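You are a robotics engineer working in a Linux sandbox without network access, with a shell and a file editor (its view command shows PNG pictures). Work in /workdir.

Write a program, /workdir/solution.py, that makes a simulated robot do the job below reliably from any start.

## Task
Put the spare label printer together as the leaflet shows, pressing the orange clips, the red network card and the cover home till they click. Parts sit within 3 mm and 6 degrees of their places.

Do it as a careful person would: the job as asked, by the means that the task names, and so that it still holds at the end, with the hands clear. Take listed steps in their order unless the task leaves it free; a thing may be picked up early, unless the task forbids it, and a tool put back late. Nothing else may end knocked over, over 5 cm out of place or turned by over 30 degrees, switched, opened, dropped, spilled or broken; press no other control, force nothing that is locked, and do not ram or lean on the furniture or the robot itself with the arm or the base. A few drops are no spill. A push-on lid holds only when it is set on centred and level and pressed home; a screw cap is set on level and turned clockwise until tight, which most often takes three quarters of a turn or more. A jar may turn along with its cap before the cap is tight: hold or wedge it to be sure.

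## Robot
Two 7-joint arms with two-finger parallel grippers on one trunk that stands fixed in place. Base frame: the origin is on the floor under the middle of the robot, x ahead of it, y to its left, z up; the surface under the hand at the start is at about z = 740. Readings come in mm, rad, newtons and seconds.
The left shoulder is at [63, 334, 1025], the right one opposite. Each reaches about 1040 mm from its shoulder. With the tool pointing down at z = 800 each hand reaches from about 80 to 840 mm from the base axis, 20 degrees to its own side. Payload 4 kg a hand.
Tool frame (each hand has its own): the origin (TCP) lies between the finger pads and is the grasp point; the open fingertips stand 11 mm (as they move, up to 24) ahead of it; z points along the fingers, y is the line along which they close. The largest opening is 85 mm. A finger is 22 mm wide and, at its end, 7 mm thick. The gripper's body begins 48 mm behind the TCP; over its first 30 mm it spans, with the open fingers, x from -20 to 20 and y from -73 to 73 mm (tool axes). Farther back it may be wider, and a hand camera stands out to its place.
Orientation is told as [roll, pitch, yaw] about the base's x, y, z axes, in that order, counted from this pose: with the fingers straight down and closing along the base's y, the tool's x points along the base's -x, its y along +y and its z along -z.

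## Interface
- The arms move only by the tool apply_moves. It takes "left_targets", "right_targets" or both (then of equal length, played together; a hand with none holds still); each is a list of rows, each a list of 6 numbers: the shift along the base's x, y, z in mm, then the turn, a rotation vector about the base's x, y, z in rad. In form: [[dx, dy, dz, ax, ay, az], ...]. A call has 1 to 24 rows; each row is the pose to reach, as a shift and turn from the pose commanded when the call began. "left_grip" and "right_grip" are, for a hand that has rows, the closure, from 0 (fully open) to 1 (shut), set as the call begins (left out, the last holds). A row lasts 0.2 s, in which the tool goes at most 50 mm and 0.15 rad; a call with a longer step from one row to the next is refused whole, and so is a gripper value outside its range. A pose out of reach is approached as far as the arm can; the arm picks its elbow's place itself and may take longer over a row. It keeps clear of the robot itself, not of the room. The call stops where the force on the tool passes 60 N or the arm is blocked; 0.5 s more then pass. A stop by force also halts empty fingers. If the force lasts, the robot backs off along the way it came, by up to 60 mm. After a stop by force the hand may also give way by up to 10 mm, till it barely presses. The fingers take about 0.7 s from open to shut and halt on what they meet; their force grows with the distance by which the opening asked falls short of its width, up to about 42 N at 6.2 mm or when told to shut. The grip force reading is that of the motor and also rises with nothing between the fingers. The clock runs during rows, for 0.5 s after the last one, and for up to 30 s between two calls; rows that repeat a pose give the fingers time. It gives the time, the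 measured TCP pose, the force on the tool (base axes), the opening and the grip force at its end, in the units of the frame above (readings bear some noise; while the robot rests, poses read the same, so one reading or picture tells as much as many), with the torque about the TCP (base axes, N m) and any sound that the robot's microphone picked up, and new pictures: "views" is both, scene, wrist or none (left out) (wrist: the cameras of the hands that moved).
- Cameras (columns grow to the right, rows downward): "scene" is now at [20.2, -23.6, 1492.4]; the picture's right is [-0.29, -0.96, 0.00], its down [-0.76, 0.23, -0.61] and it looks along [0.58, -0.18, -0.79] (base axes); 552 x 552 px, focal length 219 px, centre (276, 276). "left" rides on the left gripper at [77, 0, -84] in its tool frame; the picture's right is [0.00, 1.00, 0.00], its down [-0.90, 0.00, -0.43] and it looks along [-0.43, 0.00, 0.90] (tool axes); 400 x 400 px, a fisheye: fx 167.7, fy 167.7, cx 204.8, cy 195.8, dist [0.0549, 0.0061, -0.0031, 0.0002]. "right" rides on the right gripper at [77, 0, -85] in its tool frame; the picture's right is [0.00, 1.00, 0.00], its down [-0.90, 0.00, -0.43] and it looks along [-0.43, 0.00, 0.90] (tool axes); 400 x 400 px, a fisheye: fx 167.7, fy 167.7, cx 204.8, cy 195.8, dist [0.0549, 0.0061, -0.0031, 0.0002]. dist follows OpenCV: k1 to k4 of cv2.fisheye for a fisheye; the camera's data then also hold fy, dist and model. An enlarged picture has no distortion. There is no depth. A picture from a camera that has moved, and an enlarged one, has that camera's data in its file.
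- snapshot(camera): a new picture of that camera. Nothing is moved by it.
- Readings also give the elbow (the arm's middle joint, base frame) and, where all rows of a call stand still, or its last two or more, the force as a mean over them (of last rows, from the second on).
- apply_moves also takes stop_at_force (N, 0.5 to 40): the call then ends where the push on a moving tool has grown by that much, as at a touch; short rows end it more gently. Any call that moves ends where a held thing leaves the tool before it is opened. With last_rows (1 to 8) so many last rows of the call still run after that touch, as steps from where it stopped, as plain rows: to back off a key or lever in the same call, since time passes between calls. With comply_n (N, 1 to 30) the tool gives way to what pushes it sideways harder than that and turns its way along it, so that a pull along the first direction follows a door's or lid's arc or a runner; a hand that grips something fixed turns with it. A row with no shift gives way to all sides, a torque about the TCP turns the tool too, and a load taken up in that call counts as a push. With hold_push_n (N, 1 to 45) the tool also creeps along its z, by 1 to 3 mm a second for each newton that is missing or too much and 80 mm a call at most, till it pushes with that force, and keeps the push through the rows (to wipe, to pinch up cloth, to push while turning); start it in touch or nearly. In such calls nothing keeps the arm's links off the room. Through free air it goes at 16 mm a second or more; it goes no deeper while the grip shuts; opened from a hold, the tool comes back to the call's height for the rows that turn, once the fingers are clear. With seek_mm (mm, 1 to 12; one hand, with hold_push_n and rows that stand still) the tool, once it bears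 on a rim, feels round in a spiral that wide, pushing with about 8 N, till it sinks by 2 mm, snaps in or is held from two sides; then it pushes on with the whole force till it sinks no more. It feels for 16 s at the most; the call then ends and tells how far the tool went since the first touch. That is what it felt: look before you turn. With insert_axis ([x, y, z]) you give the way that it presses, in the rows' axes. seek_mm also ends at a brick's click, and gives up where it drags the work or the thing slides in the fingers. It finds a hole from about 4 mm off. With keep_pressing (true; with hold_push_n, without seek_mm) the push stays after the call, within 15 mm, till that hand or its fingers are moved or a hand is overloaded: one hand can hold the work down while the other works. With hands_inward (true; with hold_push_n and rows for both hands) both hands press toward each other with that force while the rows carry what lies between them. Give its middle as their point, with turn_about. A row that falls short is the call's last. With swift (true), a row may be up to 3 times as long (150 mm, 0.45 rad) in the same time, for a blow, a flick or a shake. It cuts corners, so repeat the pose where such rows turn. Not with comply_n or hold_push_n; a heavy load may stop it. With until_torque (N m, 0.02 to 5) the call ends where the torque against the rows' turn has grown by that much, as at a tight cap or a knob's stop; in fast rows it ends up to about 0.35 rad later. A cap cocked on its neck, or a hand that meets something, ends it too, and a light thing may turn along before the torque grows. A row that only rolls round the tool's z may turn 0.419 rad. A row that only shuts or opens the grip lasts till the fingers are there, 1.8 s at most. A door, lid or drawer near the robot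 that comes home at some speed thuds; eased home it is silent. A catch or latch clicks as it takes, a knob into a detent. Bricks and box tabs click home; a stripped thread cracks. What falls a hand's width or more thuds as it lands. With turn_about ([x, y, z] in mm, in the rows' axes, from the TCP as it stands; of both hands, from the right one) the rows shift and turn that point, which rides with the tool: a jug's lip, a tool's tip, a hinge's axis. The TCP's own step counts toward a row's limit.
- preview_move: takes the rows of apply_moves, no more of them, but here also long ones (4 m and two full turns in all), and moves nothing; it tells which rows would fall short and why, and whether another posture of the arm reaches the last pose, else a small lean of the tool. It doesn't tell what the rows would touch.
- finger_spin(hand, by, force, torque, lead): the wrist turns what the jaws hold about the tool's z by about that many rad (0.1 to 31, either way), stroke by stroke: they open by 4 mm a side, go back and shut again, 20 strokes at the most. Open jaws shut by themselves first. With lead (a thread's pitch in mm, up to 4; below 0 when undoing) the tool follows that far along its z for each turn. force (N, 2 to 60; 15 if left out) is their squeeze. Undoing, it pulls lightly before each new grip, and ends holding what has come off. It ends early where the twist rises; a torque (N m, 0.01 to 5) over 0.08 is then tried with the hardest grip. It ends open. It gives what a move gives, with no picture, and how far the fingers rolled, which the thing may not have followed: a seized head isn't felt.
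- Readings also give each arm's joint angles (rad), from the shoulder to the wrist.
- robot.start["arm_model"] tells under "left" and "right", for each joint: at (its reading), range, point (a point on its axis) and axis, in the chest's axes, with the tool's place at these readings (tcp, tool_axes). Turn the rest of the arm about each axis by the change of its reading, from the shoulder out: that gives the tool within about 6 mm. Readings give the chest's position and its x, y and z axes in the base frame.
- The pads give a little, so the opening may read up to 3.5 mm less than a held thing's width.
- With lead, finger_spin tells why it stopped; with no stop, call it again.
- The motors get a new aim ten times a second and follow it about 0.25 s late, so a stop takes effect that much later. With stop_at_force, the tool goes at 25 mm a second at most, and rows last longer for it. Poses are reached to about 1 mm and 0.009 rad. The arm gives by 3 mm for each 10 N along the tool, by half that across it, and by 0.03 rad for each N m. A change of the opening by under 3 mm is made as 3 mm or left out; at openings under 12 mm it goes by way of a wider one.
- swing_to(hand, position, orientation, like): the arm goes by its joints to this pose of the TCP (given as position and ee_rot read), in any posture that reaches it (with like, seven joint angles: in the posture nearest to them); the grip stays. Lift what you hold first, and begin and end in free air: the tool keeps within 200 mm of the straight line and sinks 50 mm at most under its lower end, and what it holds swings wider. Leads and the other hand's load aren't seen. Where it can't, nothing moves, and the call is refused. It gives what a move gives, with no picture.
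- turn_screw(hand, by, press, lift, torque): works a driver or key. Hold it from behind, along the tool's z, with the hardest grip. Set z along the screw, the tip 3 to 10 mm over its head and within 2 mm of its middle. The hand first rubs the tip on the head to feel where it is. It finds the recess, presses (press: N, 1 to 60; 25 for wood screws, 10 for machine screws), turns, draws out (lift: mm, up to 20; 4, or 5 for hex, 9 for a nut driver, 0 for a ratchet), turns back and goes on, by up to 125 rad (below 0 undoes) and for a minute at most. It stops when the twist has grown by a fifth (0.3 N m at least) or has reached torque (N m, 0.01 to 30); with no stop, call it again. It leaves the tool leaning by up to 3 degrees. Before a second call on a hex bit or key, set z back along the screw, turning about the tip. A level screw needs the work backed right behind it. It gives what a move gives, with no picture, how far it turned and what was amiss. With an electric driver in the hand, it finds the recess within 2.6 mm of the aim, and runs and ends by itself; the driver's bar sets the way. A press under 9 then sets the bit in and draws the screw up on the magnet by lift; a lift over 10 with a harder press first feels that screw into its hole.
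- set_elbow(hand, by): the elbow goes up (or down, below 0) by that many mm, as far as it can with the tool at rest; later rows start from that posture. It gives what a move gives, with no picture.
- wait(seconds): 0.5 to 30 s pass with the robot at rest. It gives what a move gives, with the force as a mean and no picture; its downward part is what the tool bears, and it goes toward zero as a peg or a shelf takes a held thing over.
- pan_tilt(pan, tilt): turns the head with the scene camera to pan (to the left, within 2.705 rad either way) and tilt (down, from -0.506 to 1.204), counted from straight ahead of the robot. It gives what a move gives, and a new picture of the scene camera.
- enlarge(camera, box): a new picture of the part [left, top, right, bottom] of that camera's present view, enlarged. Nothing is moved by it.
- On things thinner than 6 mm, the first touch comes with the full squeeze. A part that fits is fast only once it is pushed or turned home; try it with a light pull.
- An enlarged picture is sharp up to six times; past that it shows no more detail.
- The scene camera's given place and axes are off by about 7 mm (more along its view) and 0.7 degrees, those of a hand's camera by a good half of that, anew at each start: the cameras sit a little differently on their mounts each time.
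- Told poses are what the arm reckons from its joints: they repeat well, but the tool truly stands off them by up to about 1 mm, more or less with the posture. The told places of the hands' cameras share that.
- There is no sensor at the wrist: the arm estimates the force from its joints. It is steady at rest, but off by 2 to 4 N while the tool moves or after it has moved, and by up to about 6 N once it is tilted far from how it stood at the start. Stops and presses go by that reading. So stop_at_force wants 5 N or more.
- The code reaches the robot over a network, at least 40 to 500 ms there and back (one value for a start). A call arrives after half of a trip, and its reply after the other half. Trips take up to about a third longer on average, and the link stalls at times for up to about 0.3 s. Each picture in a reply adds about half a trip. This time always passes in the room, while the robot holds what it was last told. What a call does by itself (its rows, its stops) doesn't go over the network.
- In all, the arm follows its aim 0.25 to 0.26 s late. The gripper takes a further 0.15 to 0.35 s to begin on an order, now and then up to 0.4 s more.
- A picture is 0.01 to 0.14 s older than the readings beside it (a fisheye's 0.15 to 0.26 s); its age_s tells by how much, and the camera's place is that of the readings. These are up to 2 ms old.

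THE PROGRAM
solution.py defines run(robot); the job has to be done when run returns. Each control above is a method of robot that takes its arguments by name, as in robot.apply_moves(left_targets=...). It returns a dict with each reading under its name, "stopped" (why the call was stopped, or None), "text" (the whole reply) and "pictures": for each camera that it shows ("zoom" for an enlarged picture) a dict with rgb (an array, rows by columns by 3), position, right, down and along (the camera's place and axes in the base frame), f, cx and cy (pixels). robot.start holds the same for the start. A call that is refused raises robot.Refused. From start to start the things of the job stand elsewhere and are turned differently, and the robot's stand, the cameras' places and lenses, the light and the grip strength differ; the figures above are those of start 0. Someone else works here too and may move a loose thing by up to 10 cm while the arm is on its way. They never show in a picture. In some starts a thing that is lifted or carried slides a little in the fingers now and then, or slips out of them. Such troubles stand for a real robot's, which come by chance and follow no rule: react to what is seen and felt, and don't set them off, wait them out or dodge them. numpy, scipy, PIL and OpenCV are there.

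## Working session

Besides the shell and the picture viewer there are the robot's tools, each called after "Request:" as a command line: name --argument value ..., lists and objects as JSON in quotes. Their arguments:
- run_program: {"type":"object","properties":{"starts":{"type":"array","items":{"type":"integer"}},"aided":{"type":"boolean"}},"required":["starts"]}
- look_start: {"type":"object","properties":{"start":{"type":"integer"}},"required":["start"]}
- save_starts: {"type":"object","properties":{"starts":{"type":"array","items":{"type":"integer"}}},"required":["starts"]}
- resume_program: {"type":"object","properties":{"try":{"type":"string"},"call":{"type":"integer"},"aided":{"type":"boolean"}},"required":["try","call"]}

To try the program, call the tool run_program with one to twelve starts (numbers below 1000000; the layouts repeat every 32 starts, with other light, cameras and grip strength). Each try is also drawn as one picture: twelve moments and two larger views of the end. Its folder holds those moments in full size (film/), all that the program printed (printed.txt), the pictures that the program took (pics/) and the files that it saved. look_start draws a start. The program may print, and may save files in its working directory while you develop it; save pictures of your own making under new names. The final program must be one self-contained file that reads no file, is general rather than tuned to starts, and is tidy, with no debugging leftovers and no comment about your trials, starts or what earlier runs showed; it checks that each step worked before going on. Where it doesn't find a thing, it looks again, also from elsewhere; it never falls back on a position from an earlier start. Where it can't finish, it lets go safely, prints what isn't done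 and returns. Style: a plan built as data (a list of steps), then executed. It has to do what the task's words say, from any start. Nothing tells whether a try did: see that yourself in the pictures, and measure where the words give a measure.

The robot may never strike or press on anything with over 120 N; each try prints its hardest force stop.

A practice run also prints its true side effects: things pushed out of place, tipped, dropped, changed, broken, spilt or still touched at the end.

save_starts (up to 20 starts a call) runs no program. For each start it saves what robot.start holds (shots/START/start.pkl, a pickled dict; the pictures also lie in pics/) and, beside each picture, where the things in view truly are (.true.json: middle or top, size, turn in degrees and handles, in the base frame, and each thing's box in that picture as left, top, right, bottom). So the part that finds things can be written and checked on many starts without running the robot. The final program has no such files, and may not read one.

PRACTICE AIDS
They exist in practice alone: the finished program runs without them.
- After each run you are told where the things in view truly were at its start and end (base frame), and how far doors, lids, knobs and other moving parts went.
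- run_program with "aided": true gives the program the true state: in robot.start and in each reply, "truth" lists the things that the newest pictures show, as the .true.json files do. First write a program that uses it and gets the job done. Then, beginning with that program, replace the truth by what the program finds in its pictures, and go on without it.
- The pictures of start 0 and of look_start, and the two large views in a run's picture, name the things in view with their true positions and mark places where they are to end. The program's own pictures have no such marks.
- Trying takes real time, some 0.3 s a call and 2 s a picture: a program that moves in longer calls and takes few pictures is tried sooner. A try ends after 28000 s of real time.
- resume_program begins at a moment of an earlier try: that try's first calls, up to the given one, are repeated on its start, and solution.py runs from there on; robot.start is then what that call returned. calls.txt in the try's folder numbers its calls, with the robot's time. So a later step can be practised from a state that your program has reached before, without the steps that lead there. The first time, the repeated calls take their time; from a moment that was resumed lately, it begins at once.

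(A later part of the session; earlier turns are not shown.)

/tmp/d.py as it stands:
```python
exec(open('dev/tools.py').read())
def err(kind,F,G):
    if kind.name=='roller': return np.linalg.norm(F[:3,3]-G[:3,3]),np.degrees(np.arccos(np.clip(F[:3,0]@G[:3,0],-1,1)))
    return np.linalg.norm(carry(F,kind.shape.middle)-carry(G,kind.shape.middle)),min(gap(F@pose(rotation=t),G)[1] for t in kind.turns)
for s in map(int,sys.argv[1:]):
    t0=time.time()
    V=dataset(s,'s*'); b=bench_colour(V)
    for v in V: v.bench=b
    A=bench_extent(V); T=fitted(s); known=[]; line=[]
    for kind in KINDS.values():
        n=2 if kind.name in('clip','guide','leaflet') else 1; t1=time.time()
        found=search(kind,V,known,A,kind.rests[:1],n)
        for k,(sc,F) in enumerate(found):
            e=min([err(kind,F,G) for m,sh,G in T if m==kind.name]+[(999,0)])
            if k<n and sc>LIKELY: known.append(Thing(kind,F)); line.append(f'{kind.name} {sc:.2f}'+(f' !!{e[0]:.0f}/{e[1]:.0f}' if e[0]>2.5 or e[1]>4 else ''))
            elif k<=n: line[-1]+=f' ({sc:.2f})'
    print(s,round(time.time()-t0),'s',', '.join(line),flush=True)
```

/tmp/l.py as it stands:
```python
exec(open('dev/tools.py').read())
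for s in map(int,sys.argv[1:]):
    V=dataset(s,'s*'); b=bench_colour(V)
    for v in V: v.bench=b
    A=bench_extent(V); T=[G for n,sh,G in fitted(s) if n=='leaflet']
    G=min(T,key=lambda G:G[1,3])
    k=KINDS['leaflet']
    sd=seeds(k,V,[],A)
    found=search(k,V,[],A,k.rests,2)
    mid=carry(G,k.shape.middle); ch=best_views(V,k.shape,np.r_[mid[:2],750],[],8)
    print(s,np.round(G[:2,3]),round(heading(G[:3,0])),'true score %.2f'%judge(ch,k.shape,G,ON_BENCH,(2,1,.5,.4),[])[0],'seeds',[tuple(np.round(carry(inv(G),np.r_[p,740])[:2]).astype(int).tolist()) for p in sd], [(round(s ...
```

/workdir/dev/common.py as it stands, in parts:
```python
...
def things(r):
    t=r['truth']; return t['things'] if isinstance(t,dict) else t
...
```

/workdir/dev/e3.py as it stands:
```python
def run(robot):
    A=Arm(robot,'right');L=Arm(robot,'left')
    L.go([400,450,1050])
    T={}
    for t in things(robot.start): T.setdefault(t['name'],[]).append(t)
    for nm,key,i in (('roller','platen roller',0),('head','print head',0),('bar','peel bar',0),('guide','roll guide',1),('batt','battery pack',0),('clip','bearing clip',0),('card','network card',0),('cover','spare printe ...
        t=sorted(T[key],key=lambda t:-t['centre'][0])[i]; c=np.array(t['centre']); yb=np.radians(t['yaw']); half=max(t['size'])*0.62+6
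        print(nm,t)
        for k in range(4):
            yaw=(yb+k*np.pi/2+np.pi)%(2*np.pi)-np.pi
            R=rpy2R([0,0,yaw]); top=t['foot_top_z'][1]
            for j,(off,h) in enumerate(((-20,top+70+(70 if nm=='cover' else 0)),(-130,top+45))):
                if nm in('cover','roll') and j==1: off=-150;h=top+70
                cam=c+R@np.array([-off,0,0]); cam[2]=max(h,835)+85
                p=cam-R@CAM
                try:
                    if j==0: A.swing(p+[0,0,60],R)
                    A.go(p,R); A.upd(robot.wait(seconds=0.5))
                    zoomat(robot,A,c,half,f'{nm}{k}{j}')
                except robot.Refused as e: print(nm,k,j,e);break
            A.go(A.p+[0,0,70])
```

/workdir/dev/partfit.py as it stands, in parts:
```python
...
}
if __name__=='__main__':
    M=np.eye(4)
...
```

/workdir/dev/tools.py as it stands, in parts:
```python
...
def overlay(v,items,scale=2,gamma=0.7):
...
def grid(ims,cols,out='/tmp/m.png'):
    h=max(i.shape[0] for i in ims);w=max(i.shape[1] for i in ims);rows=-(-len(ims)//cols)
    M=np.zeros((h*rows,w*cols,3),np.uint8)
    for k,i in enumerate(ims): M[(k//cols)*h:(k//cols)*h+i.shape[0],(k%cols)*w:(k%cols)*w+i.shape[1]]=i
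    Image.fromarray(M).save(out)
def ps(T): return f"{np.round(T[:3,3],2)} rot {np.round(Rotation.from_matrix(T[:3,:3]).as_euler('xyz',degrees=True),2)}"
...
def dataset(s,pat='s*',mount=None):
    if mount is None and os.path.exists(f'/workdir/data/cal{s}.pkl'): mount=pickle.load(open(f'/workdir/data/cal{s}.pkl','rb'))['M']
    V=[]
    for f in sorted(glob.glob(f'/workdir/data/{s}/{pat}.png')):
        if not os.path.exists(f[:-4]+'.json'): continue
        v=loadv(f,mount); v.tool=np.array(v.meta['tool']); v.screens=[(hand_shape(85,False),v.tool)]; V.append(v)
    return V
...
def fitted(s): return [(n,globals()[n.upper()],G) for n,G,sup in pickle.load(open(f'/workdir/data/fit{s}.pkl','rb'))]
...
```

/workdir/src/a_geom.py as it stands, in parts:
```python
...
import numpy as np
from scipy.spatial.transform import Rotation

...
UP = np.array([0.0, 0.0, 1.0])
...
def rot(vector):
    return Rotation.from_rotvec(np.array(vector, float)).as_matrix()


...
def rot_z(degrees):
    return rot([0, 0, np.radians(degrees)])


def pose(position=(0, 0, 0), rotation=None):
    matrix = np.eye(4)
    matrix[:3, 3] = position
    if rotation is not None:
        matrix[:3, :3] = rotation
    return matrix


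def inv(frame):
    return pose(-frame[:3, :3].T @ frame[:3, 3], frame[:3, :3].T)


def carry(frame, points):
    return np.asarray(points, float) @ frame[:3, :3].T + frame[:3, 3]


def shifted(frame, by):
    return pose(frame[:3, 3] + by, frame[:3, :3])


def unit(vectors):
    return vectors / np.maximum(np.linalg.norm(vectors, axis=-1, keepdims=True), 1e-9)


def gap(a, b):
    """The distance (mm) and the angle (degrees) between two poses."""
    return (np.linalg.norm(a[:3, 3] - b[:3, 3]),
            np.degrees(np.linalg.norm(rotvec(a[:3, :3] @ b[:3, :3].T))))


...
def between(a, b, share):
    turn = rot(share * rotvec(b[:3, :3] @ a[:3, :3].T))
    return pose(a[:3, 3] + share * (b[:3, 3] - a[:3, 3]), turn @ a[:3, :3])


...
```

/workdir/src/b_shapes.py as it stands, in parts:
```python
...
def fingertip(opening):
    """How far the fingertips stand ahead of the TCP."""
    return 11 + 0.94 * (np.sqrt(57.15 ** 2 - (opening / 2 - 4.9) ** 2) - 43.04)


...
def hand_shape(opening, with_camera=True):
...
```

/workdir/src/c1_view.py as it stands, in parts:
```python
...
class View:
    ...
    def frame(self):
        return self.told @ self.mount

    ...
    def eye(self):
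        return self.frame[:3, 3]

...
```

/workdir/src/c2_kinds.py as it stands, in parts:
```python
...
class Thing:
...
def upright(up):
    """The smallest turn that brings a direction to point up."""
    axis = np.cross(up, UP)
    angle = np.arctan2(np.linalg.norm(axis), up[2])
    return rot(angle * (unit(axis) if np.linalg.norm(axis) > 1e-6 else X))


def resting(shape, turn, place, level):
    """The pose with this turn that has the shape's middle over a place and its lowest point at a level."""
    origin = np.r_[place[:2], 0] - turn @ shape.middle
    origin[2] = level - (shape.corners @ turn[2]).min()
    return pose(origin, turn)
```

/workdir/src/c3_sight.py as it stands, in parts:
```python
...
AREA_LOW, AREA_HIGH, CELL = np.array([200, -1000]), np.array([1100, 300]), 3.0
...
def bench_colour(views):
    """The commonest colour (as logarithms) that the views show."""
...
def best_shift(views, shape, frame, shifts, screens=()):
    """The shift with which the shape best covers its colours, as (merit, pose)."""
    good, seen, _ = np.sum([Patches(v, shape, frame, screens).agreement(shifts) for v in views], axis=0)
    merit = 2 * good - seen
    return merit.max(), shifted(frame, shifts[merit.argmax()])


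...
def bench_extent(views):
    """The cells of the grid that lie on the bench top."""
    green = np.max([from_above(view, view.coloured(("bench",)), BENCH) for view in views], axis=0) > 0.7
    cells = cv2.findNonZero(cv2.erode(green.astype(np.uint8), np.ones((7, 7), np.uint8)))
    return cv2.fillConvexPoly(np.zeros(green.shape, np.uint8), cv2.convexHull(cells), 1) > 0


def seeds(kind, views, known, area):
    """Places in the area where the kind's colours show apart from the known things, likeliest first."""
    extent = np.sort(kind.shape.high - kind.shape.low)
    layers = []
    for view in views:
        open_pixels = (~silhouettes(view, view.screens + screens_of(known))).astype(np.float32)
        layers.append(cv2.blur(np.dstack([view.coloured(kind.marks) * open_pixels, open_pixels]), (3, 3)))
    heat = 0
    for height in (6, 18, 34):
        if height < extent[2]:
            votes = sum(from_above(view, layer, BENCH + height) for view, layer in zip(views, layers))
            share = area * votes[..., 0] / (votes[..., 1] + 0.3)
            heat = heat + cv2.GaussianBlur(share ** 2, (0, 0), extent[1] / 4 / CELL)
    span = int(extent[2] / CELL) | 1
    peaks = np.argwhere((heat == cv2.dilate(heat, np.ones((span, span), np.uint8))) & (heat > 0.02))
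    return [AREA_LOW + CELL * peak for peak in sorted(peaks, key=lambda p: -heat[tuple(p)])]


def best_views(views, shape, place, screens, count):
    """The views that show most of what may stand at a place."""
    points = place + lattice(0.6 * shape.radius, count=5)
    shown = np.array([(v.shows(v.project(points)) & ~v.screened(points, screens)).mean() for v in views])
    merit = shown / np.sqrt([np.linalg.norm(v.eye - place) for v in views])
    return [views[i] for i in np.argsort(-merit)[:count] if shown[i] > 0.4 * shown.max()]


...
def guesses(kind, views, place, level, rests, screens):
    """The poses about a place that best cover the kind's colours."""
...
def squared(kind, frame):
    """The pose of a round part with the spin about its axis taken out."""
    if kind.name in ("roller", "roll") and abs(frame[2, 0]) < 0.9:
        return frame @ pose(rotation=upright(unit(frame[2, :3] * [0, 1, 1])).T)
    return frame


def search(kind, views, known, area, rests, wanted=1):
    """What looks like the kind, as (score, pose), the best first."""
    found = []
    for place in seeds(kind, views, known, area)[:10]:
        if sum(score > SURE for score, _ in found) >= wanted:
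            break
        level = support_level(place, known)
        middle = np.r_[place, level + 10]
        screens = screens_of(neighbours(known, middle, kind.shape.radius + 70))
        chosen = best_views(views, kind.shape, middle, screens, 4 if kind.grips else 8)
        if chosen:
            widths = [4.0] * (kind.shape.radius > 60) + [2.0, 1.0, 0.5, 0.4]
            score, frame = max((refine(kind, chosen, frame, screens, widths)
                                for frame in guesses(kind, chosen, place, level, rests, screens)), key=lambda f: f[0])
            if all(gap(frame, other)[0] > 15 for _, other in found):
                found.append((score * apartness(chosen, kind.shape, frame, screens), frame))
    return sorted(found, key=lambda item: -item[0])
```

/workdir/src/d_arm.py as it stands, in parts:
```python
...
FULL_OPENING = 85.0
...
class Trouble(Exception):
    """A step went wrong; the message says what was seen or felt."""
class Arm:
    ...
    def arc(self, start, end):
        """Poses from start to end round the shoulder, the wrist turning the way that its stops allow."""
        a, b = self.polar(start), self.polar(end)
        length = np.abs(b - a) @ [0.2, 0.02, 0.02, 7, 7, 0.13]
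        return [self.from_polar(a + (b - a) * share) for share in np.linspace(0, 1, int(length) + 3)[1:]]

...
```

```bash
cd /workdir; export OMP_NUM_THREADS=1 OPENBLAS_NUM_THREADS=1; python3 - <<'E'
import re
p='src/c3_sight.py'; s=open(p).read()
s=s.replace("""            widths = [4.0] * (kind.shape.radius > 60) + [2.0, 1.0, 0.5, 0.4]
""","""            widths = [w for w in (16.0, 12.0, 8.0, 4.0) if w < kind.shape.radius / 15] + [2.0, 1.0, 0.5, 0.4]
""")
open(p,'w').write(s)
p='/tmp/l.py'; s=open(p).read()
s=s.replace("    k=KINDS['leaflet']","    k=KINDS['leaflet']; A[:int((650-AREA_LOW[0])/CELL)]=False; print(A.shape,end=' ')").replace("k.rests,2)","k.rests,1)").replace("(round(sc,2),","(float(round(sc,2)),")
open(p,'w').write(s)
E
(python3 /tmp/l.py 0 1 2 3 4 5 6 7 > /tmp/o1 &  python3 /tmp/l.py 8 9 10 11 12 13 14 15 > /tmp/o2; wait); cat /tmp/o1 /tmp/o2; python3 -c "
exec(open('dev/tools.py').read())
print({k:round(v.shape.radius) for k,v in KINDS.items()})"
```

```text
(300, 433) 0 [ 909. -302.] -91 true score 0.75 seeds [(-82, 15)] [(0.65, [0.0, -0.0], 0)]
(300, 433) 1 [ 920. -320.] -90 true score 0.81 seeds [(-85, 3)] [(0.74, [0.0, -0.0], 0)]
(300, 433) 2 [ 922. -322.] -90 true score 0.76 seeds [(-87, 7)] [(0.73, [0.0, -0.0], 0)]
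(300, 433) 3 [ 915. -388.] -90 true score 0.68 seeds [(-60, 7)] [(0.73, [0.0, 0.0], 0)]
(300, 433) 4 [ 972. -318.] -90 true score 0.79 seeds [(-92, 6)] [(0.76, [0.0, 0.0], 0)]
(300, 433) 5 [ 918. -339.] -90 true score 0.79 seeds [(-86, 5)] [(0.68, [-0.0, -0.0], 0)]
(300, 433) 6 [ 908. -350.] -88 true score 0.79 seeds [(-79, 15)] [(0.72, [0.0, -0.0], 0)]
(300, 433) 7 [ 916. -363.] -90 true score 0.78 seeds [(-74, 9)] [(0.71, [0.0, -0.0], 0)]
(300, 433) 8 [ 903. -306.] -89 true score 0.78 seeds [(-83, 15)] [(0.08, [-67.0, -111.0], -2)]
(300, 433) 9 [ 922. -320.] -90 true score 0.74 seeds [(-88, 7)] [(0.66, [0.0, -0.0], 0)]
(300, 433) 10 [ 922. -321.] -90 true score 0.76 seeds [(-89, 7)] [(0.76, [-0.0, -1.0], 0)]
(300, 433) 11 [ 923. -320.] -90 true score 0.73 seeds [(-85, 6)] [(0.67, [0.0, -0.0], 0)]
(300, 433) 12 [ 920. -322.] -90 true score 0.80 seeds [(-87, 8)] [(0.76, [-0.0, -0.0], 0)]
(300, 433) 13 [ 911. -347.] -88 true score 0.72 seeds [(-79, 12), (-645, -40)] [(0.67, [0.0, -0.0], 0)]
(300, 433) 14 [ 920. -320.] -90 true score 0.76 seeds [(-88, 6)] [(0.75, [0.0, -0.0], 0)]
(300, 433) 15 [1005. -354.] -93 true score 0.77 seeds [(-106, 21)] [(0.77, [1.0, -0.0], 0)]
{'leaflet': 266, 'base': 136, 'board': 149, 'cover': 128, 'roll': 39, 'guide': 41, 'card': 32, 'head': 49, 'clip': 19, 'roller': 63, 'battery': 38, 'bar': 46}
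```

```bash
cd /workdir; export OMP_NUM_THREADS=1 OPENBLAS_NUM_THREADS=1; cat > /tmp/v.py <<'E'
exec(open('dev/tools.py').read())
s=8
V=dataset(s,'s*'); b=bench_colour(V)
for v in V: v.bench=b
A=bench_extent(V); G=min([G for n,sh,G in fitted(s) if n=='leaflet'],key=lambda G:G[1,3])
k=KINDS['leaflet']; A[:int((650-AREA_LOW[0])/CELL)]=False
p=seeds(k,V,[],A)[0]
ch=best_views(V,k.shape,np.r_[p,750],[],8)
gs=list(guesses(k,ch,p,740,k.rests,[]))
for g in gs: print(ps(inv(G)@g),best_shift(ch,k.shape,g,np.zeros((1,3)))[0])
print(best_shift(ch,k.shape,G,np.zeros((1,3)))[0])
ims=[cv2.resize(overlay(v,[(k.shape,G),(k.shape,gs[0])],2),None,fx=.33,fy=.33,interpolation=cv2.INTER_AREA) for v in ch]
ims+=[cv2.resize(np.dstack([v.coloured(SEEN_AS['sheet'])*255]*3).astype(np.uint8),None,fx=.66,fy=.66) for v in ch]
grid(ims,4)
E
python3 /tmp/v.py
```

```text
[ -49.73 -123.68   -1.  ] rot [ 0.    0.   -7.25] 0.9478634211155095
0.9115638097493284
```

View /tmp/m.png

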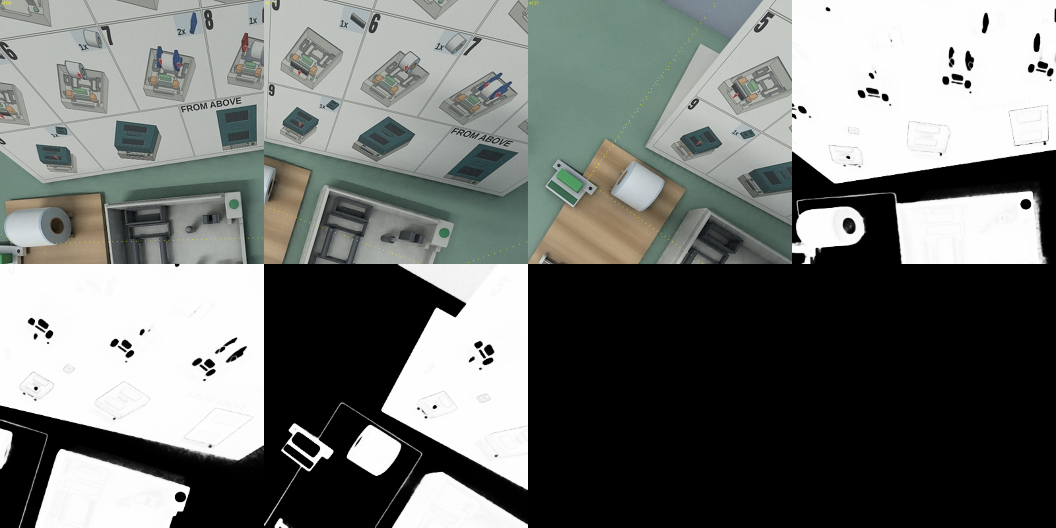

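```bash
cd /workdir; export OMP_NUM_THREADS=1 OPENBLAS_NUM_THREADS=1; python3 - <<'E'
p='src/c3_sight.py'; s=open(p).read()
s=s.replace("""    merit = 2 * good - seen
""","""    merit = good - (1 + (shape.radius / 150) ** 2) * (seen - good)
""")
s=s.replace("""    heat = 0
    for height""","""    heat = 0
    area = area & (AREA_LOW[0] + CELL * np.arange(len(area))[:, None] > 650 * (kind.name == "leaflet"))
    for height""")
open(p,'w').write(s)
p='/tmp/d.py'; s=open(p).read()
s=s.replace("('clip','guide','leaflet')","('clip','guide')")
open(p,'w').write(s)
E
(python3 /tmp/d.py 0 1 2 3 4 5 6 7 > /tmp/o1 &  python3 /tmp/d.py 8 9 10 11 12 13 14 15 > /tmp/o2; wait); cat /tmp/o1 /tmp/o2
```

```text
0 16 s leaflet 0.65, base 0.51, board 0.44, cover 0.54, roll 0.78, guide 0.79, guide 0.57, card 0.71, head 0.61, clip 0.73, clip 0.71, roller 0.56, battery 0.51 (0.05), bar 0.38 (0.14)
1 14 s leaflet 0.74, base 0.50, board 0.46, cover 0.61, roll 0.66, guide 0.69, guide 0.67, card 0.63, head 0.56, clip 0.72, clip 0.63, roller 0.58 (0.10), battery 0.46 (0.03), bar 0.43 (0.05)
2 16 s leaflet 0.72, base 0.51, board 0.43, cover 0.60, roll 0.66, guide 0.66, guide 0.63, card 0.78, head 0.59, clip 0.65, clip 0.62, roller 0.59 (0.09), battery 0.58, bar 0.39 (0.30)
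3 16 s leaflet 0.73, base 0.46, board 0.40, cover 0.34, roll 0.68, guide 0.61, guide 0.56, card 0.62, head 0.65, clip 0.71, clip 0.65, roller 0.57 (0.10), battery 0.50, bar 0.47 (0.13)
4 27 s leaflet 0.76, base 0.42 (0.12), board 0.37, cover 0.57, roll 0.62, guide 0.57, guide 0.50, card 0.64 (0.11), head 0.62, clip 0.66, clip 0.63, roller 0.57, battery 0.39 (0.12), bar 0.56
5 25 s leaflet 0.68, base 0.39 (0.07), board 0.42, cover 0.41 (0.00), roll 0.62, guide 0.52, guide 0.47, card 0.67 (0.16), head 0.49, clip 0.64, clip 0.54, roller 0.46 (0.10), battery 0.43 (0.08), bar 0.41 (0.08)
6 14 s leaflet 0.72, base 0.52, board 0.37, cover 0.58, roll 0.69, guide 0.67, guide 0.62, card 0.65 (0.18), head 0.67, clip 0.69, clip 0.67, roller 0.55 (0.09), battery 0.46 (0.26), bar 0.41 (0.13)
7 14 s leaflet 0.71, base 0.48, board 0.44, cover 0.64, roll 0.71, guide 0.58, guide 0.48, card 0.70 (0.18), head 0.54, clip 0.67, clip 0.67, roller 0.60, battery 0.39 (0.10), bar 0.49
8 13 s leaflet 0.71, base 0.57, board 0.40, cover 0.54, roll 0.71, guide 0.65, guide 0.62, card 0.72 (0.17), head 0.67, clip 0.74, clip 0.64, roller 0.60, battery 0.43, bar 0.48
9 17 s leaflet 0.65, base 0.46, board 0.40, cover 0.53, roll 0.58, guide 0.62, guide 0.51, card 0.59 (0.09), head 0.62, clip 0.66, clip 0.65, roller 0.60, battery 0.30 (0.07), bar 0.43 (0.07)
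10 17 s leaflet 0.76, base 0.46, board 0.52, cover 0.57, roll 0.68, guide 0.60, guide 0.51, card 0.62 (0.17), head 0.64, clip 0.68, clip 0.66, roller 0.57, battery 0.54, bar 0.40 (0.23)
11 16 s leaflet 0.66, base 0.49, board 0.36, cover 0.51, roll 0.67, guide 0.72, guide 0.67, card 0.63 (0.17), head 0.65, clip 0.65, clip 0.64, roller 0.59, battery 0.38 (0.12), bar 0.43
12 17 s leaflet 0.32 !!36/0, base 0.45, board 0.34, cover 0.57, roll 0.63, guide 0.67, guide 0.42, card 0.59 (0.17), head 0.62, clip 0.71, clip 0.63, roller 0.51 (0.05), battery 0.44 (0.09), bar 0.57 (0.08)
13 16 s leaflet 0.67, base 0.48, board 0.45, cover 0.50, roll 0.76, guide 0.67, guide 0.60, card 0.67, head 0.64, clip 0.76, clip 0.61, roller 0.53, battery 0.38 (0.13), bar 0.45 (0.10)
14 15 s leaflet 0.75, base 0.48, board 0.45, cover 0.52, roll 0.70, guide 0.80, guide 0.55, card 0.62 (0.17), head 0.64, clip 0.73, clip 0.62, roller 0.54 (0.11), battery 0.50 (0.05), bar 0.50 (0.13)
15 15 s leaflet 0.77, base 0.46, board 0.45, cover 0.52, roll 0.66, guide 0.73, guide 0.64, card 0.67 (0.10), head 0.54, clip 0.68, clip 0.61, roller 0.57, battery 0.35 (0.12), bar 0.49 !!4/0
```

```bash
cd /workdir; export OMP_NUM_THREADS=1 OPENBLAS_NUM_THREADS=1; cat > src/e_plan.py <<'E'
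# ---------------------------------------------------------------------------
# Choosing grasps, places and routes
# ---------------------------------------------------------------------------
BACK_OFF = 70.0
CRUISE = BENCH + 78
LEAST_ROOM = 0.7
STEEPEST = 62.0

# tool: the tool's pose in the part's frame; openings: for coming in to take it, and for letting it go
Move = namedtuple("Move", "cost arm tool width openings goal")


def cloud_of(things):
    """Points all over the things."""
    return np.vstack([np.zeros((0, 3))]
                     + [carry(t.frame, np.vstack([t.shape.skin, t.shape.edge_points])) for t in things])


def clearance(shape, frame, cloud, limit=10.0):
    """The room between a shape and the cloud or the bench, up to a limit."""
    local = carry(inv(frame), cloud)
    near = local[np.all((local > shape.low - limit) & (local < shape.high + limit), axis=1)]
    return min(shape.distance(near).min(initial=limit), lowest(shape, frame) - BENCH)


def lowest(shape, frame):
    return (shape.corners @ frame[2, :3]).min() + frame[2, 3]


def backed(tool, distance=BACK_OFF):
    return tool @ pose((0, 0, -distance))


@functools.lru_cache(maxsize=None)
def grasps_of(name):
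    """The ways to take a part: tool poses in its frame, widths, the middles of the pads' contact, and costs."""
    kind, rows = KINDS[name], []
    for axis, spans in kind.grips:
        width, closing = spans[axis][1] - spans[axis][0], np.eye(3)[axis]
        face = np.array(list(itertools.product(*(
            [np.mean(span)] if i == axis else np.arange(span[0] + 0.5, span[1]) for i, span in enumerate(spans)))))
        for angle in range(0, 360, 15):
            along = rot(np.radians(angle) * closing) @ np.eye(3)[axis - 1]
            turn = np.c_[np.cross(closing, along), closing, along]
            across, middle, depth = (face @ turn).T
            for bite, offset in itertools.product(np.r_[6:16, 16:43:2], range(-16, 17, 4)):
                tip, side = depth.min() + bite, across.mean() + offset
                touched = face[(np.abs(across - side) < 11) & (depth < tip) & (depth > tip - 37)]
                if len(touched) > 40:
                    tool = pose(turn @ [side, middle[0], tip - fingertip(width)], turn)
                    cost = 250 / len(touched) + 0.03 * abs(offset) + 0.04 * max(bite - 22, 0)
                    rows += [(tool @ pose(rotation=flip), width, touched.mean(0), cost) for flip in HALF_TURN]
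    return [np.array(column) for column in zip(*rows)]


def finger_room(tool, width, own, others, slacks):
    """The best (room, opening) for fingers that come and go along the tool and rise with the part."""
    closed = hand_shape(round(width))
    most = clearance(closed, tool, others)
    best, both = (0.0, width), np.vstack([own, others])
    for slack in slacks:
        opening = min(round(width + 2 * slack), round(FULL_OPENING))
        room = min(most, 0.8 * slack)
        for distance in (0, 12, 28, 48, BACK_OFF):
            if room > max(best[0], LEAST_ROOM):
                room = min(room, clearance(hand_shape(opening), backed(tool, distance), both))
        best = max(best, (room, opening))
    for rise in (15, 40, BACK_OFF):
        if best[0] > LEAST_ROOM:
            best = min(best, (clearance(closed, shifted(tool, rise * UP), others), best[1]))
    return best


def handiness(arm, tools):
    """The cost of working at these tool poses; infinite where the arm can't come in and lift."""
    raised = tools.copy()
    raised[:, 2, 3] += BACK_OFF
    ease = np.min([arm.ease(frames) for frames in (tools, backed(tools), raised)], axis=0)
    return np.where(ease > 0, 3 * np.maximum(0.3 - ease, 0), np.inf)


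def stance(frames, grasps, per_degree, steepest):
    """For part poses by grasps: the cost of the hand's lean and of holding the part off its middle."""
    tools, widths, levers = grasps
    lean = np.degrees(np.arccos(np.clip(-frames[:, 2, :3] @ tools[:, :3, 2].T, -1, 1)))
    lever = np.sqrt(np.maximum((levers ** 2).sum(1) - (frames[:, 2, :3] @ levers.T) ** 2, 0))
    corners = np.array([[x, y, 1] for x in (-11, 11) for y in (-1, 1)])[:, None] * np.c_[
        np.ones_like(widths), widths / 2 + 9, fingertip(widths)]
    tips = np.einsum("gij,cgj->cgi", tools[:, :3, :3], corners) + tools[:, :3, 3]
    height = np.min([frames[:, 2, :3] @ tip.T for tip in tips], axis=0) + frames[:, 2, 3:] - BENCH
    cost = per_degree * lean + 0.05 * lever + 4 / np.clip(height, 0.1, 6) - 4 / 6
    return np.where((lean < steepest) & (height > 1.2), cost, np.inf)


def best_move(arm, thing, goals, goal_costs, others, fitting):
    """The best way for an arm to carry a thing to one of the goal poses, or None."""
    tools, widths, centres, costs = grasps_of(thing.kind.name)
    grasps = tools, widths, centres - thing.shape.middle
    costs = costs + stance(thing.frame[None], grasps, 0.02, STEEPEST)[0]
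    usable = np.flatnonzero(np.isfinite(costs))
    costs[usable] += handiness(arm, thing.frame @ tools[usable])
    _, firsts, alike = np.unique(goals[:, 2].round(3), axis=0, return_index=True, return_inverse=True)
    put_costs = stance(goals[firsts], grasps, *((0.1, 32) if fitting else (0.02, STEEPEST)))
    bounds = costs + put_costs.min(0) + goal_costs.min()
    own, best = cloud_of([thing]), None
    for index in np.argsort(bounds)[:min(1500, np.isfinite(bounds).sum())]:
        if best and bounds[index] + 4 / 6 > best.cost:
            break
        tool, width = tools[index], widths[index]
        totals = costs[index] + put_costs[alike.ravel(), index] + goal_costs + handiness(arm, goals @ tool)
        if np.isinf(totals.min()):
            continue
        room, opening = finger_room(thing.frame @ tool, width, own, others, (9, 6, 3.5))
        for goal in np.argsort(totals)[:4 * (room > LEAST_ROOM)]:
            cost = totals[goal] + 4 / min(room, 6)
            if cost < (best.cost if best else np.inf):
                placed = cloud_of([Thing(thing.kind, goals[goal])])
                put_room, release = finger_room(goals[goal] @ tool, width, placed, others, (5, 2.5))
                cost += 4 / max(put_room, 0.1) - 1
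                if put_room > LEAST_ROOM and cost < (best.cost if best else np.inf):
                    best = Move(cost, arm, tool, width, (opening, release), goals[goal])
    return best


def within_reach(arm, tool):
    """The pose, drawn toward the shoulder if it is too far."""
    wrist = backed(tool, arm.lengths[2])[:3, 3] - arm.shoulder
    spare = np.sqrt(max((0.99 * arm.lengths[:2].sum()) ** 2 - wrist[2] ** 2, 0)) - np.linalg.norm(wrist[:2])
    return shifted(tool, unit(wrist * [1, 1, 0]) * min(spare, 0))


def route(arm, target, cloud, load=None):
    """Poses that lead to the target, over and round what stands on the bench; load is (shape, pose in the tool)."""
    bodies = [(hand_shape(round(arm.opening)), np.eye(4))] + [load] * (load is not None)

    def room(tool):
        return min(clearance(shape, tool @ place, cloud, 15) for shape, place in bodies)

    def raised(tool, extra, inward):
        rise = max(CRUISE + extra - min(lowest(shape, tool @ place) for shape, place in bodies), 0)
        return within_reach(arm, shifted(tool, rise * UP + inward * unit((arm.shoulder - tool[:3, 3]) * [1, 1, 0])))

    needed = min(room(arm.tool), room(target), 14) - 1
    for inward, extra in itertools.product((0, 60, 140), (0, 30, 60, 110)):
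        start, end = raised(arm.tool, extra, 0), raised(target, extra, 0)
        middle = arm.arc(raised(start, extra, inward), raised(end, extra, inward))
        path = [start, raised(start, extra, inward), *(raised(tool, extra, 0) for tool in middle), end, target]
        if all(room(between(a, b, share)) > needed for a, b in zip([arm.tool] + path, path)
               for share in np.linspace(1, 0, int(gap(a, b)[0] / 30) + 1, endpoint=False)):
            return path
    raise Trouble("there is no free way for the hand")


def free_places(area, cloud, shoulder, radius):
    """Places on the bench that suit the arm at this shoulder and have room for a part, and that room."""
    inland = cv2.erode(area.astype(np.uint8), np.ones((45, 45), np.uint8), borderValue=0)
    places = AREA_LOW + CELL * 10 * np.argwhere(inland[::10, ::10])
    places = places[np.abs(np.linalg.norm(places - shoulder[:2], axis=1) - 490) < 170]
    room = cKDTree(cloud[:, :2]).query(places)[0] - radius
    return places[room > 15], room[room > 15]


E
sed -i 's/^from scipy.spatial.transform import Rotation/from scipy.spatial import cKDTree\nfrom scipy.spatial.transform import Rotation/' src/a_geom.py
ls shots | head -20; cat > /tmp/p.py <<'E'
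exec(open('dev/tools.py').read())
class Rb: pass
def arms(s):
    r=Rb(); r.start=pickle.load(open(f'shots/{s}/start.pkl','rb')); return Arm(r,'right'),Arm(r,'left')
PLACES=[('roller',(0,-54.1,31.5),0),('clip',(-46,-54.1,37.8),0),('clip',(46,-54.1,37.8),0),('head',(0,-37.07,40),0),('bar',(0,-92,12),0),('roll',(0,50,51.7),0),('guide',(36.5,50,12),0),('guide',(-36.5,50,12),180),('card',(-62,50,12),0),('battery',(62,50,12),0),('cover',(0,12.5,43),0)]
def desc(m,th):
    a=th.frame@m.tool; b=m.goal@m.tool
    ln=lambda T:round(np.degrees(np.arccos(np.clip(-T[2,2],-1,1))))
    tip=carry(m.tool,[0,0,fingertip(m.width)])
    return f"{m.arm.side[0]} c{m.cost:.1f} w{m.width:.0f} op{m.openings} lean {ln(a)}/{ln(b)} tip{np.round(tip).astype(int).tolist()}"
if __name__=='__main__':
  for s in map(int,sys.argv[1:]):
    R,L=arms(s)
    V=dataset(s,'s*'); b=bench_colour(V)
    for v in V: v.bench=b
    A=bench_extent(V)
    T=[Thing(KINDS[n],squared(KINDS[n],G)) for n,sh,G in fitted(s)]
    base=next(t for t in T if t.kind.name=='base'); print('--',s)
    for name,pl,yaw in PLACES:
        th=next(t for t in T if t.kind.name==name and not t.seated); t0=time.time(); line=[]
        for k in range(3):
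            others=cloud_of([t for t in T if t is not th])
            goals=np.array([base.frame@pose(pl,rot_z(yaw)@t) for t in th.kind.turns])
            m=best_move(R,th,goals,np.zeros(len(goals)),others,True)
            if m: line.append(desc(m,th)); break
            P,room=free_places(A,others,R.shoulder,th.shape.radius)
            c=np.linalg.norm(P-th.middle[:2],axis=1)/300+40/np.minimum(room,90); o=np.argsort(c)[:25]
            goals=np.array([resting(th.shape,rot_z(y),P[i],740) for i in o for y in range(0,360,30)])
            for arm in (R,L):
                m=best_move(arm,th,goals,np.repeat(c[o],12),others,False)
                if m: break
            if not m: line.append('NONE'); break
            line.append('via '+desc(m,th)); th.frame=m.goal
        th.frame=base.frame@pose(pl,rot_z(yaw)); th.seated=True
        print(f'{name:8s}{time.time()-t0:4.1f}s',' | '.join(line),flush=True)
E
python3 /tmp/p.py 0 1
```

```text
0
1
10
11
12
13
14
15
2
3
4
5
6
7
8
9
-- 0
roller   0.8s r c3.7 w16 op(34, 26) lean 0/0 tip[-4, 0, -2]
clip     1.4s r c2.7 w20 op(38, 30) lean 0/0 tip[0, 0, 6]
clip     3.5s r c3.3 w20 op(27, 30) lean 0/0 tip[0, 0, 8]
head     2.2s via r c6.6 w44 op(62, 54) lean 30/30 tip[0, 1, 14] | r c2.3 w16 op(34, 26) lean 0/0 tip[0, 5, 10]
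bar      0.9s r c1.6 w10 op(28, 20) lean 0/0 tip[0, 0, 16]
roll     0.8s r c1.2 w52 op(70, 62) lean 0/0 tip[0, 0, 0]
guide   15.9s r c6.2 w60 op(78, 65) lean 0/0 tip[3, 0, 30]
guide    6.2s r c11.2 w60 op(78, 65) lean 30/30 tip[-12, 0, 33]
card     1.6s r c14.2 w36 op(54, 46) lean 60/30 tip[5, 0, 43]
battery  2.4s r c1.8 w50 op(68, 60) lean 0/0 tip[4, 0, 32]
cover    0.9s r c1.7 w16 op(34, 26) lean 0/0 tip[0, 0, 51]
-- 1
roller   0.6s r c3.7 w16 op(34, 26) lean 0/0 tip[-4, 0, -2]
clip     0.6s r c2.3 w29 op(47, 39) lean 0/0 tip[0, 0, 6]
clip     0.5s r c2.3 w20 op(38, 30) lean 0/0 tip[0, 0, 6]
head     0.7s r c2.8 w16 op(34, 26) lean 0/0 tip[0, 5, 10]
bar      0.9s r c1.6 w10 op(28, 20) lean 0/0 tip[0, 0, 16]
roll     0.1s r c1.8 w52 op(70, 62) lean 15/0 tip[0, -1, 4]
guide   10.9s r c7.0 w60 op(78, 65) lean 0/0 tip[3, 0, 30]
guide   15.7s r c6.2 w60 op(78, 65) lean 0/0 tip[3, 0, 30]
card     2.2s via l c7.8 w36 op(54, 46) lean 30/60 tip[4, 0, 19] | r c1.7 w36 op(54, 46) lean 0/0 tip[-4, 0, 30]
battery  1.5s r c1.6 w50 op(68, 60) lean 0/0 tip[4, 0, 32]
cover    1.2s r c3.8 w54 op(72, 64) lean 15/15 tip[0, -1, 50]
```

```bash
cd /workdir; export OMP_NUM_THREADS=1 OPENBLAS_NUM_THREADS=1; ls src; sed -i 's/(0.1, 32) if fitting/(0.1, 20) if fitting/' src/e_plan.py; python3 - <<'E'
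p='/tmp/p.py'; s=open(p).read()
s=s.replace("""            goals=np.array([resting(th.shape,rot_z(y),P[i],740) for i in o for y in range(0,360,30)])
            for arm in (R,L):
""","""            for arm,turn in itertools.product((R,L),(np.eye(3),upright(th.frame[2,:3]))):
                goals=np.array([resting(th.shape,rot_z(y)@turn,P[i],740) for i in o for y in range(0,360,30)])
""").replace("for k in range(3)","for k in range(4)")
s=s.replace("        print(f'{name:8s}","        if len(line)>1 or not m or m.cost>5 or time.time()-t0>5: print(f'{name:8s}")
open(p,'w').write(s)
E
(timeout 560 python3 /tmp/p.py 0 1 2 3 4 5 6 7 > /tmp/o1 &  timeout 560 python3 /tmp/p.py 8 9 10 11 12 13 14 15 > /tmp/o2; wait); cat /tmp/o1 /tmp/o2
```

```text
a_geom.py
b_shapes.py
c1_view.py
c2_kinds.py
c3_sight.py
d_arm.py
e_plan.py
-- 0
head     2.1s via r c6.6 w44 op(62, 54) lean 30/30 tip[0, 1, 14] | r c2.3 w16 op(34, 26) lean 0/0 tip[0, 5, 10]
guide   17.3s r c6.2 w60 op(78, 65) lean 0/0 tip[3, 0, 30]
guide   21.1s via r c5.3 w60 op(78, 70) lean 30/30 tip[-10, 0, 11] | r c6.2 w60 op(78, 65) lean 0/0 tip[3, 0, 30]
card     2.6s via r c7.5 w36 op(54, 46) lean 30/60 tip[3, 0, 23] | r c1.7 w36 op(54, 46) lean 0/0 tip[-4, 0, 30]
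-- 1
guide    8.2s r c7.0 w60 op(78, 65) lean 0/0 tip[3, 0, 30]
guide   15.8s r c6.2 w60 op(78, 65) lean 0/0 tip[3, 0, 30]
card     2.2s via r c3.2 w52 op(70, 62) lean 0/0 tip[0, 0, 26] | via r c7.4 w36 op(54, 46) lean 30/60 tip[3, 0, 23] | r c1.7 w36 op(54, 46) lean 0/0 tip[-4, 0, 30]
-- 2
guide   22.9s r c6.2 w60 op(78, 65) lean 0/0 tip[3, 0, 30]
guide   18.9s via r c5.5 w60 op(78, 70) lean 30/30 tip[-10, 0, 11] | r c6.2 w60 op(78, 65) lean 0/0 tip[3, 0, 30]
card     2.0s via r c5.6 w52 op(70, 62) lean 15/15 tip[2, -4, 26] | via r c8.2 w36 op(54, 46) lean 30/60 tip[4, 0, 19] | r c1.7 w36 op(54, 46) lean 0/0 tip[-4, 0, 30]
-- 3
guide   10.1s r c9.1 w60 op(78, 65) lean 15/15 tip[-11, 0, 30]
guide   19.2s r c6.2 w60 op(78, 65) lean 0/0 tip[3, 0, 30]
card     2.1s via r c7.6 w36 op(54, 46) lean 30/60 tip[3, 0, 23] | r c1.7 w36 op(54, 46) lean 0/0 tip[-4, 0, 30]
-- 4
guide   15.7s r c6.2 w60 op(78, 65) lean 0/0 tip[3, 0, 30]
guide   19.2s via r c3.5 w6 op(24, 16) lean 15/15 tip[-5, 0, 35] | r c6.2 w60 op(78, 65) lean 0/0 tip[3, 0, 30]
card     2.1s via r c7.8 w36 op(54, 46) lean 30/60 tip[3, 0, 23] | r c1.7 w36 op(54, 46) lean 0/0 tip[-4, 0, 30]
-- 5
guide   12.0s via r c4.7 w6 op(24, 16) lean 30/30 tip[-5, -4, 36] | r c6.2 w60 op(78, 65) lean 0/0 tip[3, 0, 30]
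guide   15.5s r c6.5 w60 op(78, 65) lean 0/0 tip[3, 0, 30]
card     2.3s via r c8.8 w36 op(54, 46) lean 45/45 tip[6, 0, 20] | r c1.7 w36 op(54, 46) lean 0/0 tip[4, 0, 30]
-- 6
guide   14.7s r c9.1 w60 op(78, 65) lean 15/15 tip[-11, 0, 30]
guide    9.0s r c9.6 w60 op(78, 65) lean 15/15 tip[-3, 0, 30]
card     2.1s via r c7.6 w36 op(54, 46) lean 15/15 tip[2, 0, 17] | via r c3.3 w36 op(54, 46) lean 0/0 tip[0, 0, 26] | via r c7.5 w36 op(54, 46) lean 30/60 tip[3, 0, 23] | r c1.7 w36 op(54, 46) lean 0/0 tip[4, 0, 30]
-- 7
bar      1.1s via l c2.9 w10 op(28, 20) lean 0/0 tip[0, 0, 8] | r c1.6 w10 op(28, 20) lean 0/0 tip[0, 0, 16]
guide   18.1s r c6.2 w60 op(78, 65) lean 0/0 tip[3, 0, 30]
guide   23.1s r c6.2 w60 op(78, 65) lean 0/0 tip[3, 0, 30]
card     2.1s via r c8.2 w52 op(70, 62) lean 30/30 tip[4, -7, 26] | via r c8.3 w36 op(54, 46) lean 30/60 tip[4, 0, 19] | r c1.7 w36 op(54, 46) lean 0/0 tip[-4, 0, 30]
-- 8
guide   22.5s r c6.2 w60 op(78, 65) lean 0/0 tip[3, 0, 30]
guide   26.2s r c6.2 w60 op(78, 65) lean 0/0 tip[3, 0, 30]
card     2.5s via r c9.8 w36 op(54, 46) lean 30/60 tip[2, 0, 41] | r c1.7 w36 op(54, 46) lean 0/0 tip[-4, 0, 30]
-- 9
guide   17.2s r c6.2 w60 op(78, 65) lean 0/0 tip[3, 0, 30]
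guide   22.4s via r c6.4 w60 op(72, 70) lean 30/30 tip[-2, 0, 15] | r c6.2 w60 op(78, 65) lean 0/0 tip[3, 0, 30]
card     2.1s via r c7.8 w52 op(70, 62) lean 30/30 tip[4, 7, 26] | via r c7.4 w36 op(54, 46) lean 30/60 tip[3, 0, 23] | r c1.7 w36 op(54, 46) lean 0/0 tip[-4, 0, 30]
-- 10
guide   18.3s r c6.2 w60 op(78, 65) lean 0/0 tip[3, 0, 30]
guide   22.1s r c6.2 w60 op(78, 65) lean 0/0 tip[3, 0, 30]
card     2.1s via r c7.6 w36 op(54, 46) lean 30/60 tip[3, 0, 23] | r c1.7 w36 op(54, 46) lean 0/0 tip[-4, 0, 30]
-- 11
guide   17.0s r c6.2 w60 op(78, 65) lean 0/0 tip[3, 0, 30]
guide   21.8s via r c5.5 w6 op(24, 16) lean 30/30 tip[-5, 1, 34] | r c6.2 w60 op(78, 65) lean 0/0 tip[3, 0, 30]
card     1.8s via r c7.7 w36 op(54, 46) lean 30/60 tip[3, 0, 23] | r c1.7 w36 op(54, 46) lean 0/0 tip[-4, 0, 30]
-- 12
guide   13.9s r c6.2 w60 op(78, 65) lean 0/0 tip[3, 0, 30]
guide   25.5s r c6.2 w60 op(78, 65) lean 0/0 tip[3, 0, 30]
card     2.1s via r c5.5 w36 op(54, 46) lean 15/15 tip[2, 0, 30] | via r c3.3 w36 op(54, 46) lean 0/0 tip[0, 0, 26] | via r c7.5 w36 op(54, 46) lean 30/60 tip[3, 0, 23] | r c1.7 w36 op(54, 46) lean 0/0 tip[-4, 0, 30]
-- 13
guide   20.2s r c6.3 w60 op(78, 65) lean 0/0 tip[3, 0, 30]
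guide   19.2s r c6.2 w60 op(78, 65) lean 0/0 tip[3, 0, 30]
card     2.2s via r c15.1 w36 op(54, 46) lean 30/60 tip[5, 0, 20] | r c1.7 w36 op(54, 46) lean 0/0 tip[-4, 0, 30]
-- 14
guide   31.9s via r c3.9 w6 op(24, 16) lean 15/15 tip[-5, 0, 35] | r c6.2 w60 op(78, 65) lean 0/0 tip[3, 0, 30]
guide   24.7s r c6.2 w60 op(78, 65) lean 0/0 tip[3, 0, 30]
card     2.5s via r c9.0 w36 op(48, 46) lean 45/45 tip[6, 0, 20] | r c1.7 w36 op(54, 46) lean 0/0 tip[4, 0, 30]
-- 15
head     3.4s via r c7.9 w16 op(34, 26) lean 43/45 tip[7, 5, 18] | r c2.3 w16 op(34, 26) lean 0/0 tip[0, 5, 10]
guide   20.3s via r c4.9 w6 op(24, 16) lean 30/30 tip[-5, 4, 36] | r c6.2 w60 op(78, 65) lean 0/0 tip[3, 0, 30]
guide   14.2s r c6.2 w60 op(78, 65) lean 0/0 tip[3, 0, 30]
card     2.3s via r c7.7 w52 op(70, 62) lean 30/30 tip[4, -7, 26] | via r c3.2 w36 op(54, 46) lean 0/0 tip[0, 0, 26] | via r c7.4 w36 op(54, 46) lean 30/60 tip[3, 0, 23] | r c1.7 w36 op(54, 46) lean 0/0 tip[4, 0, 30]
```

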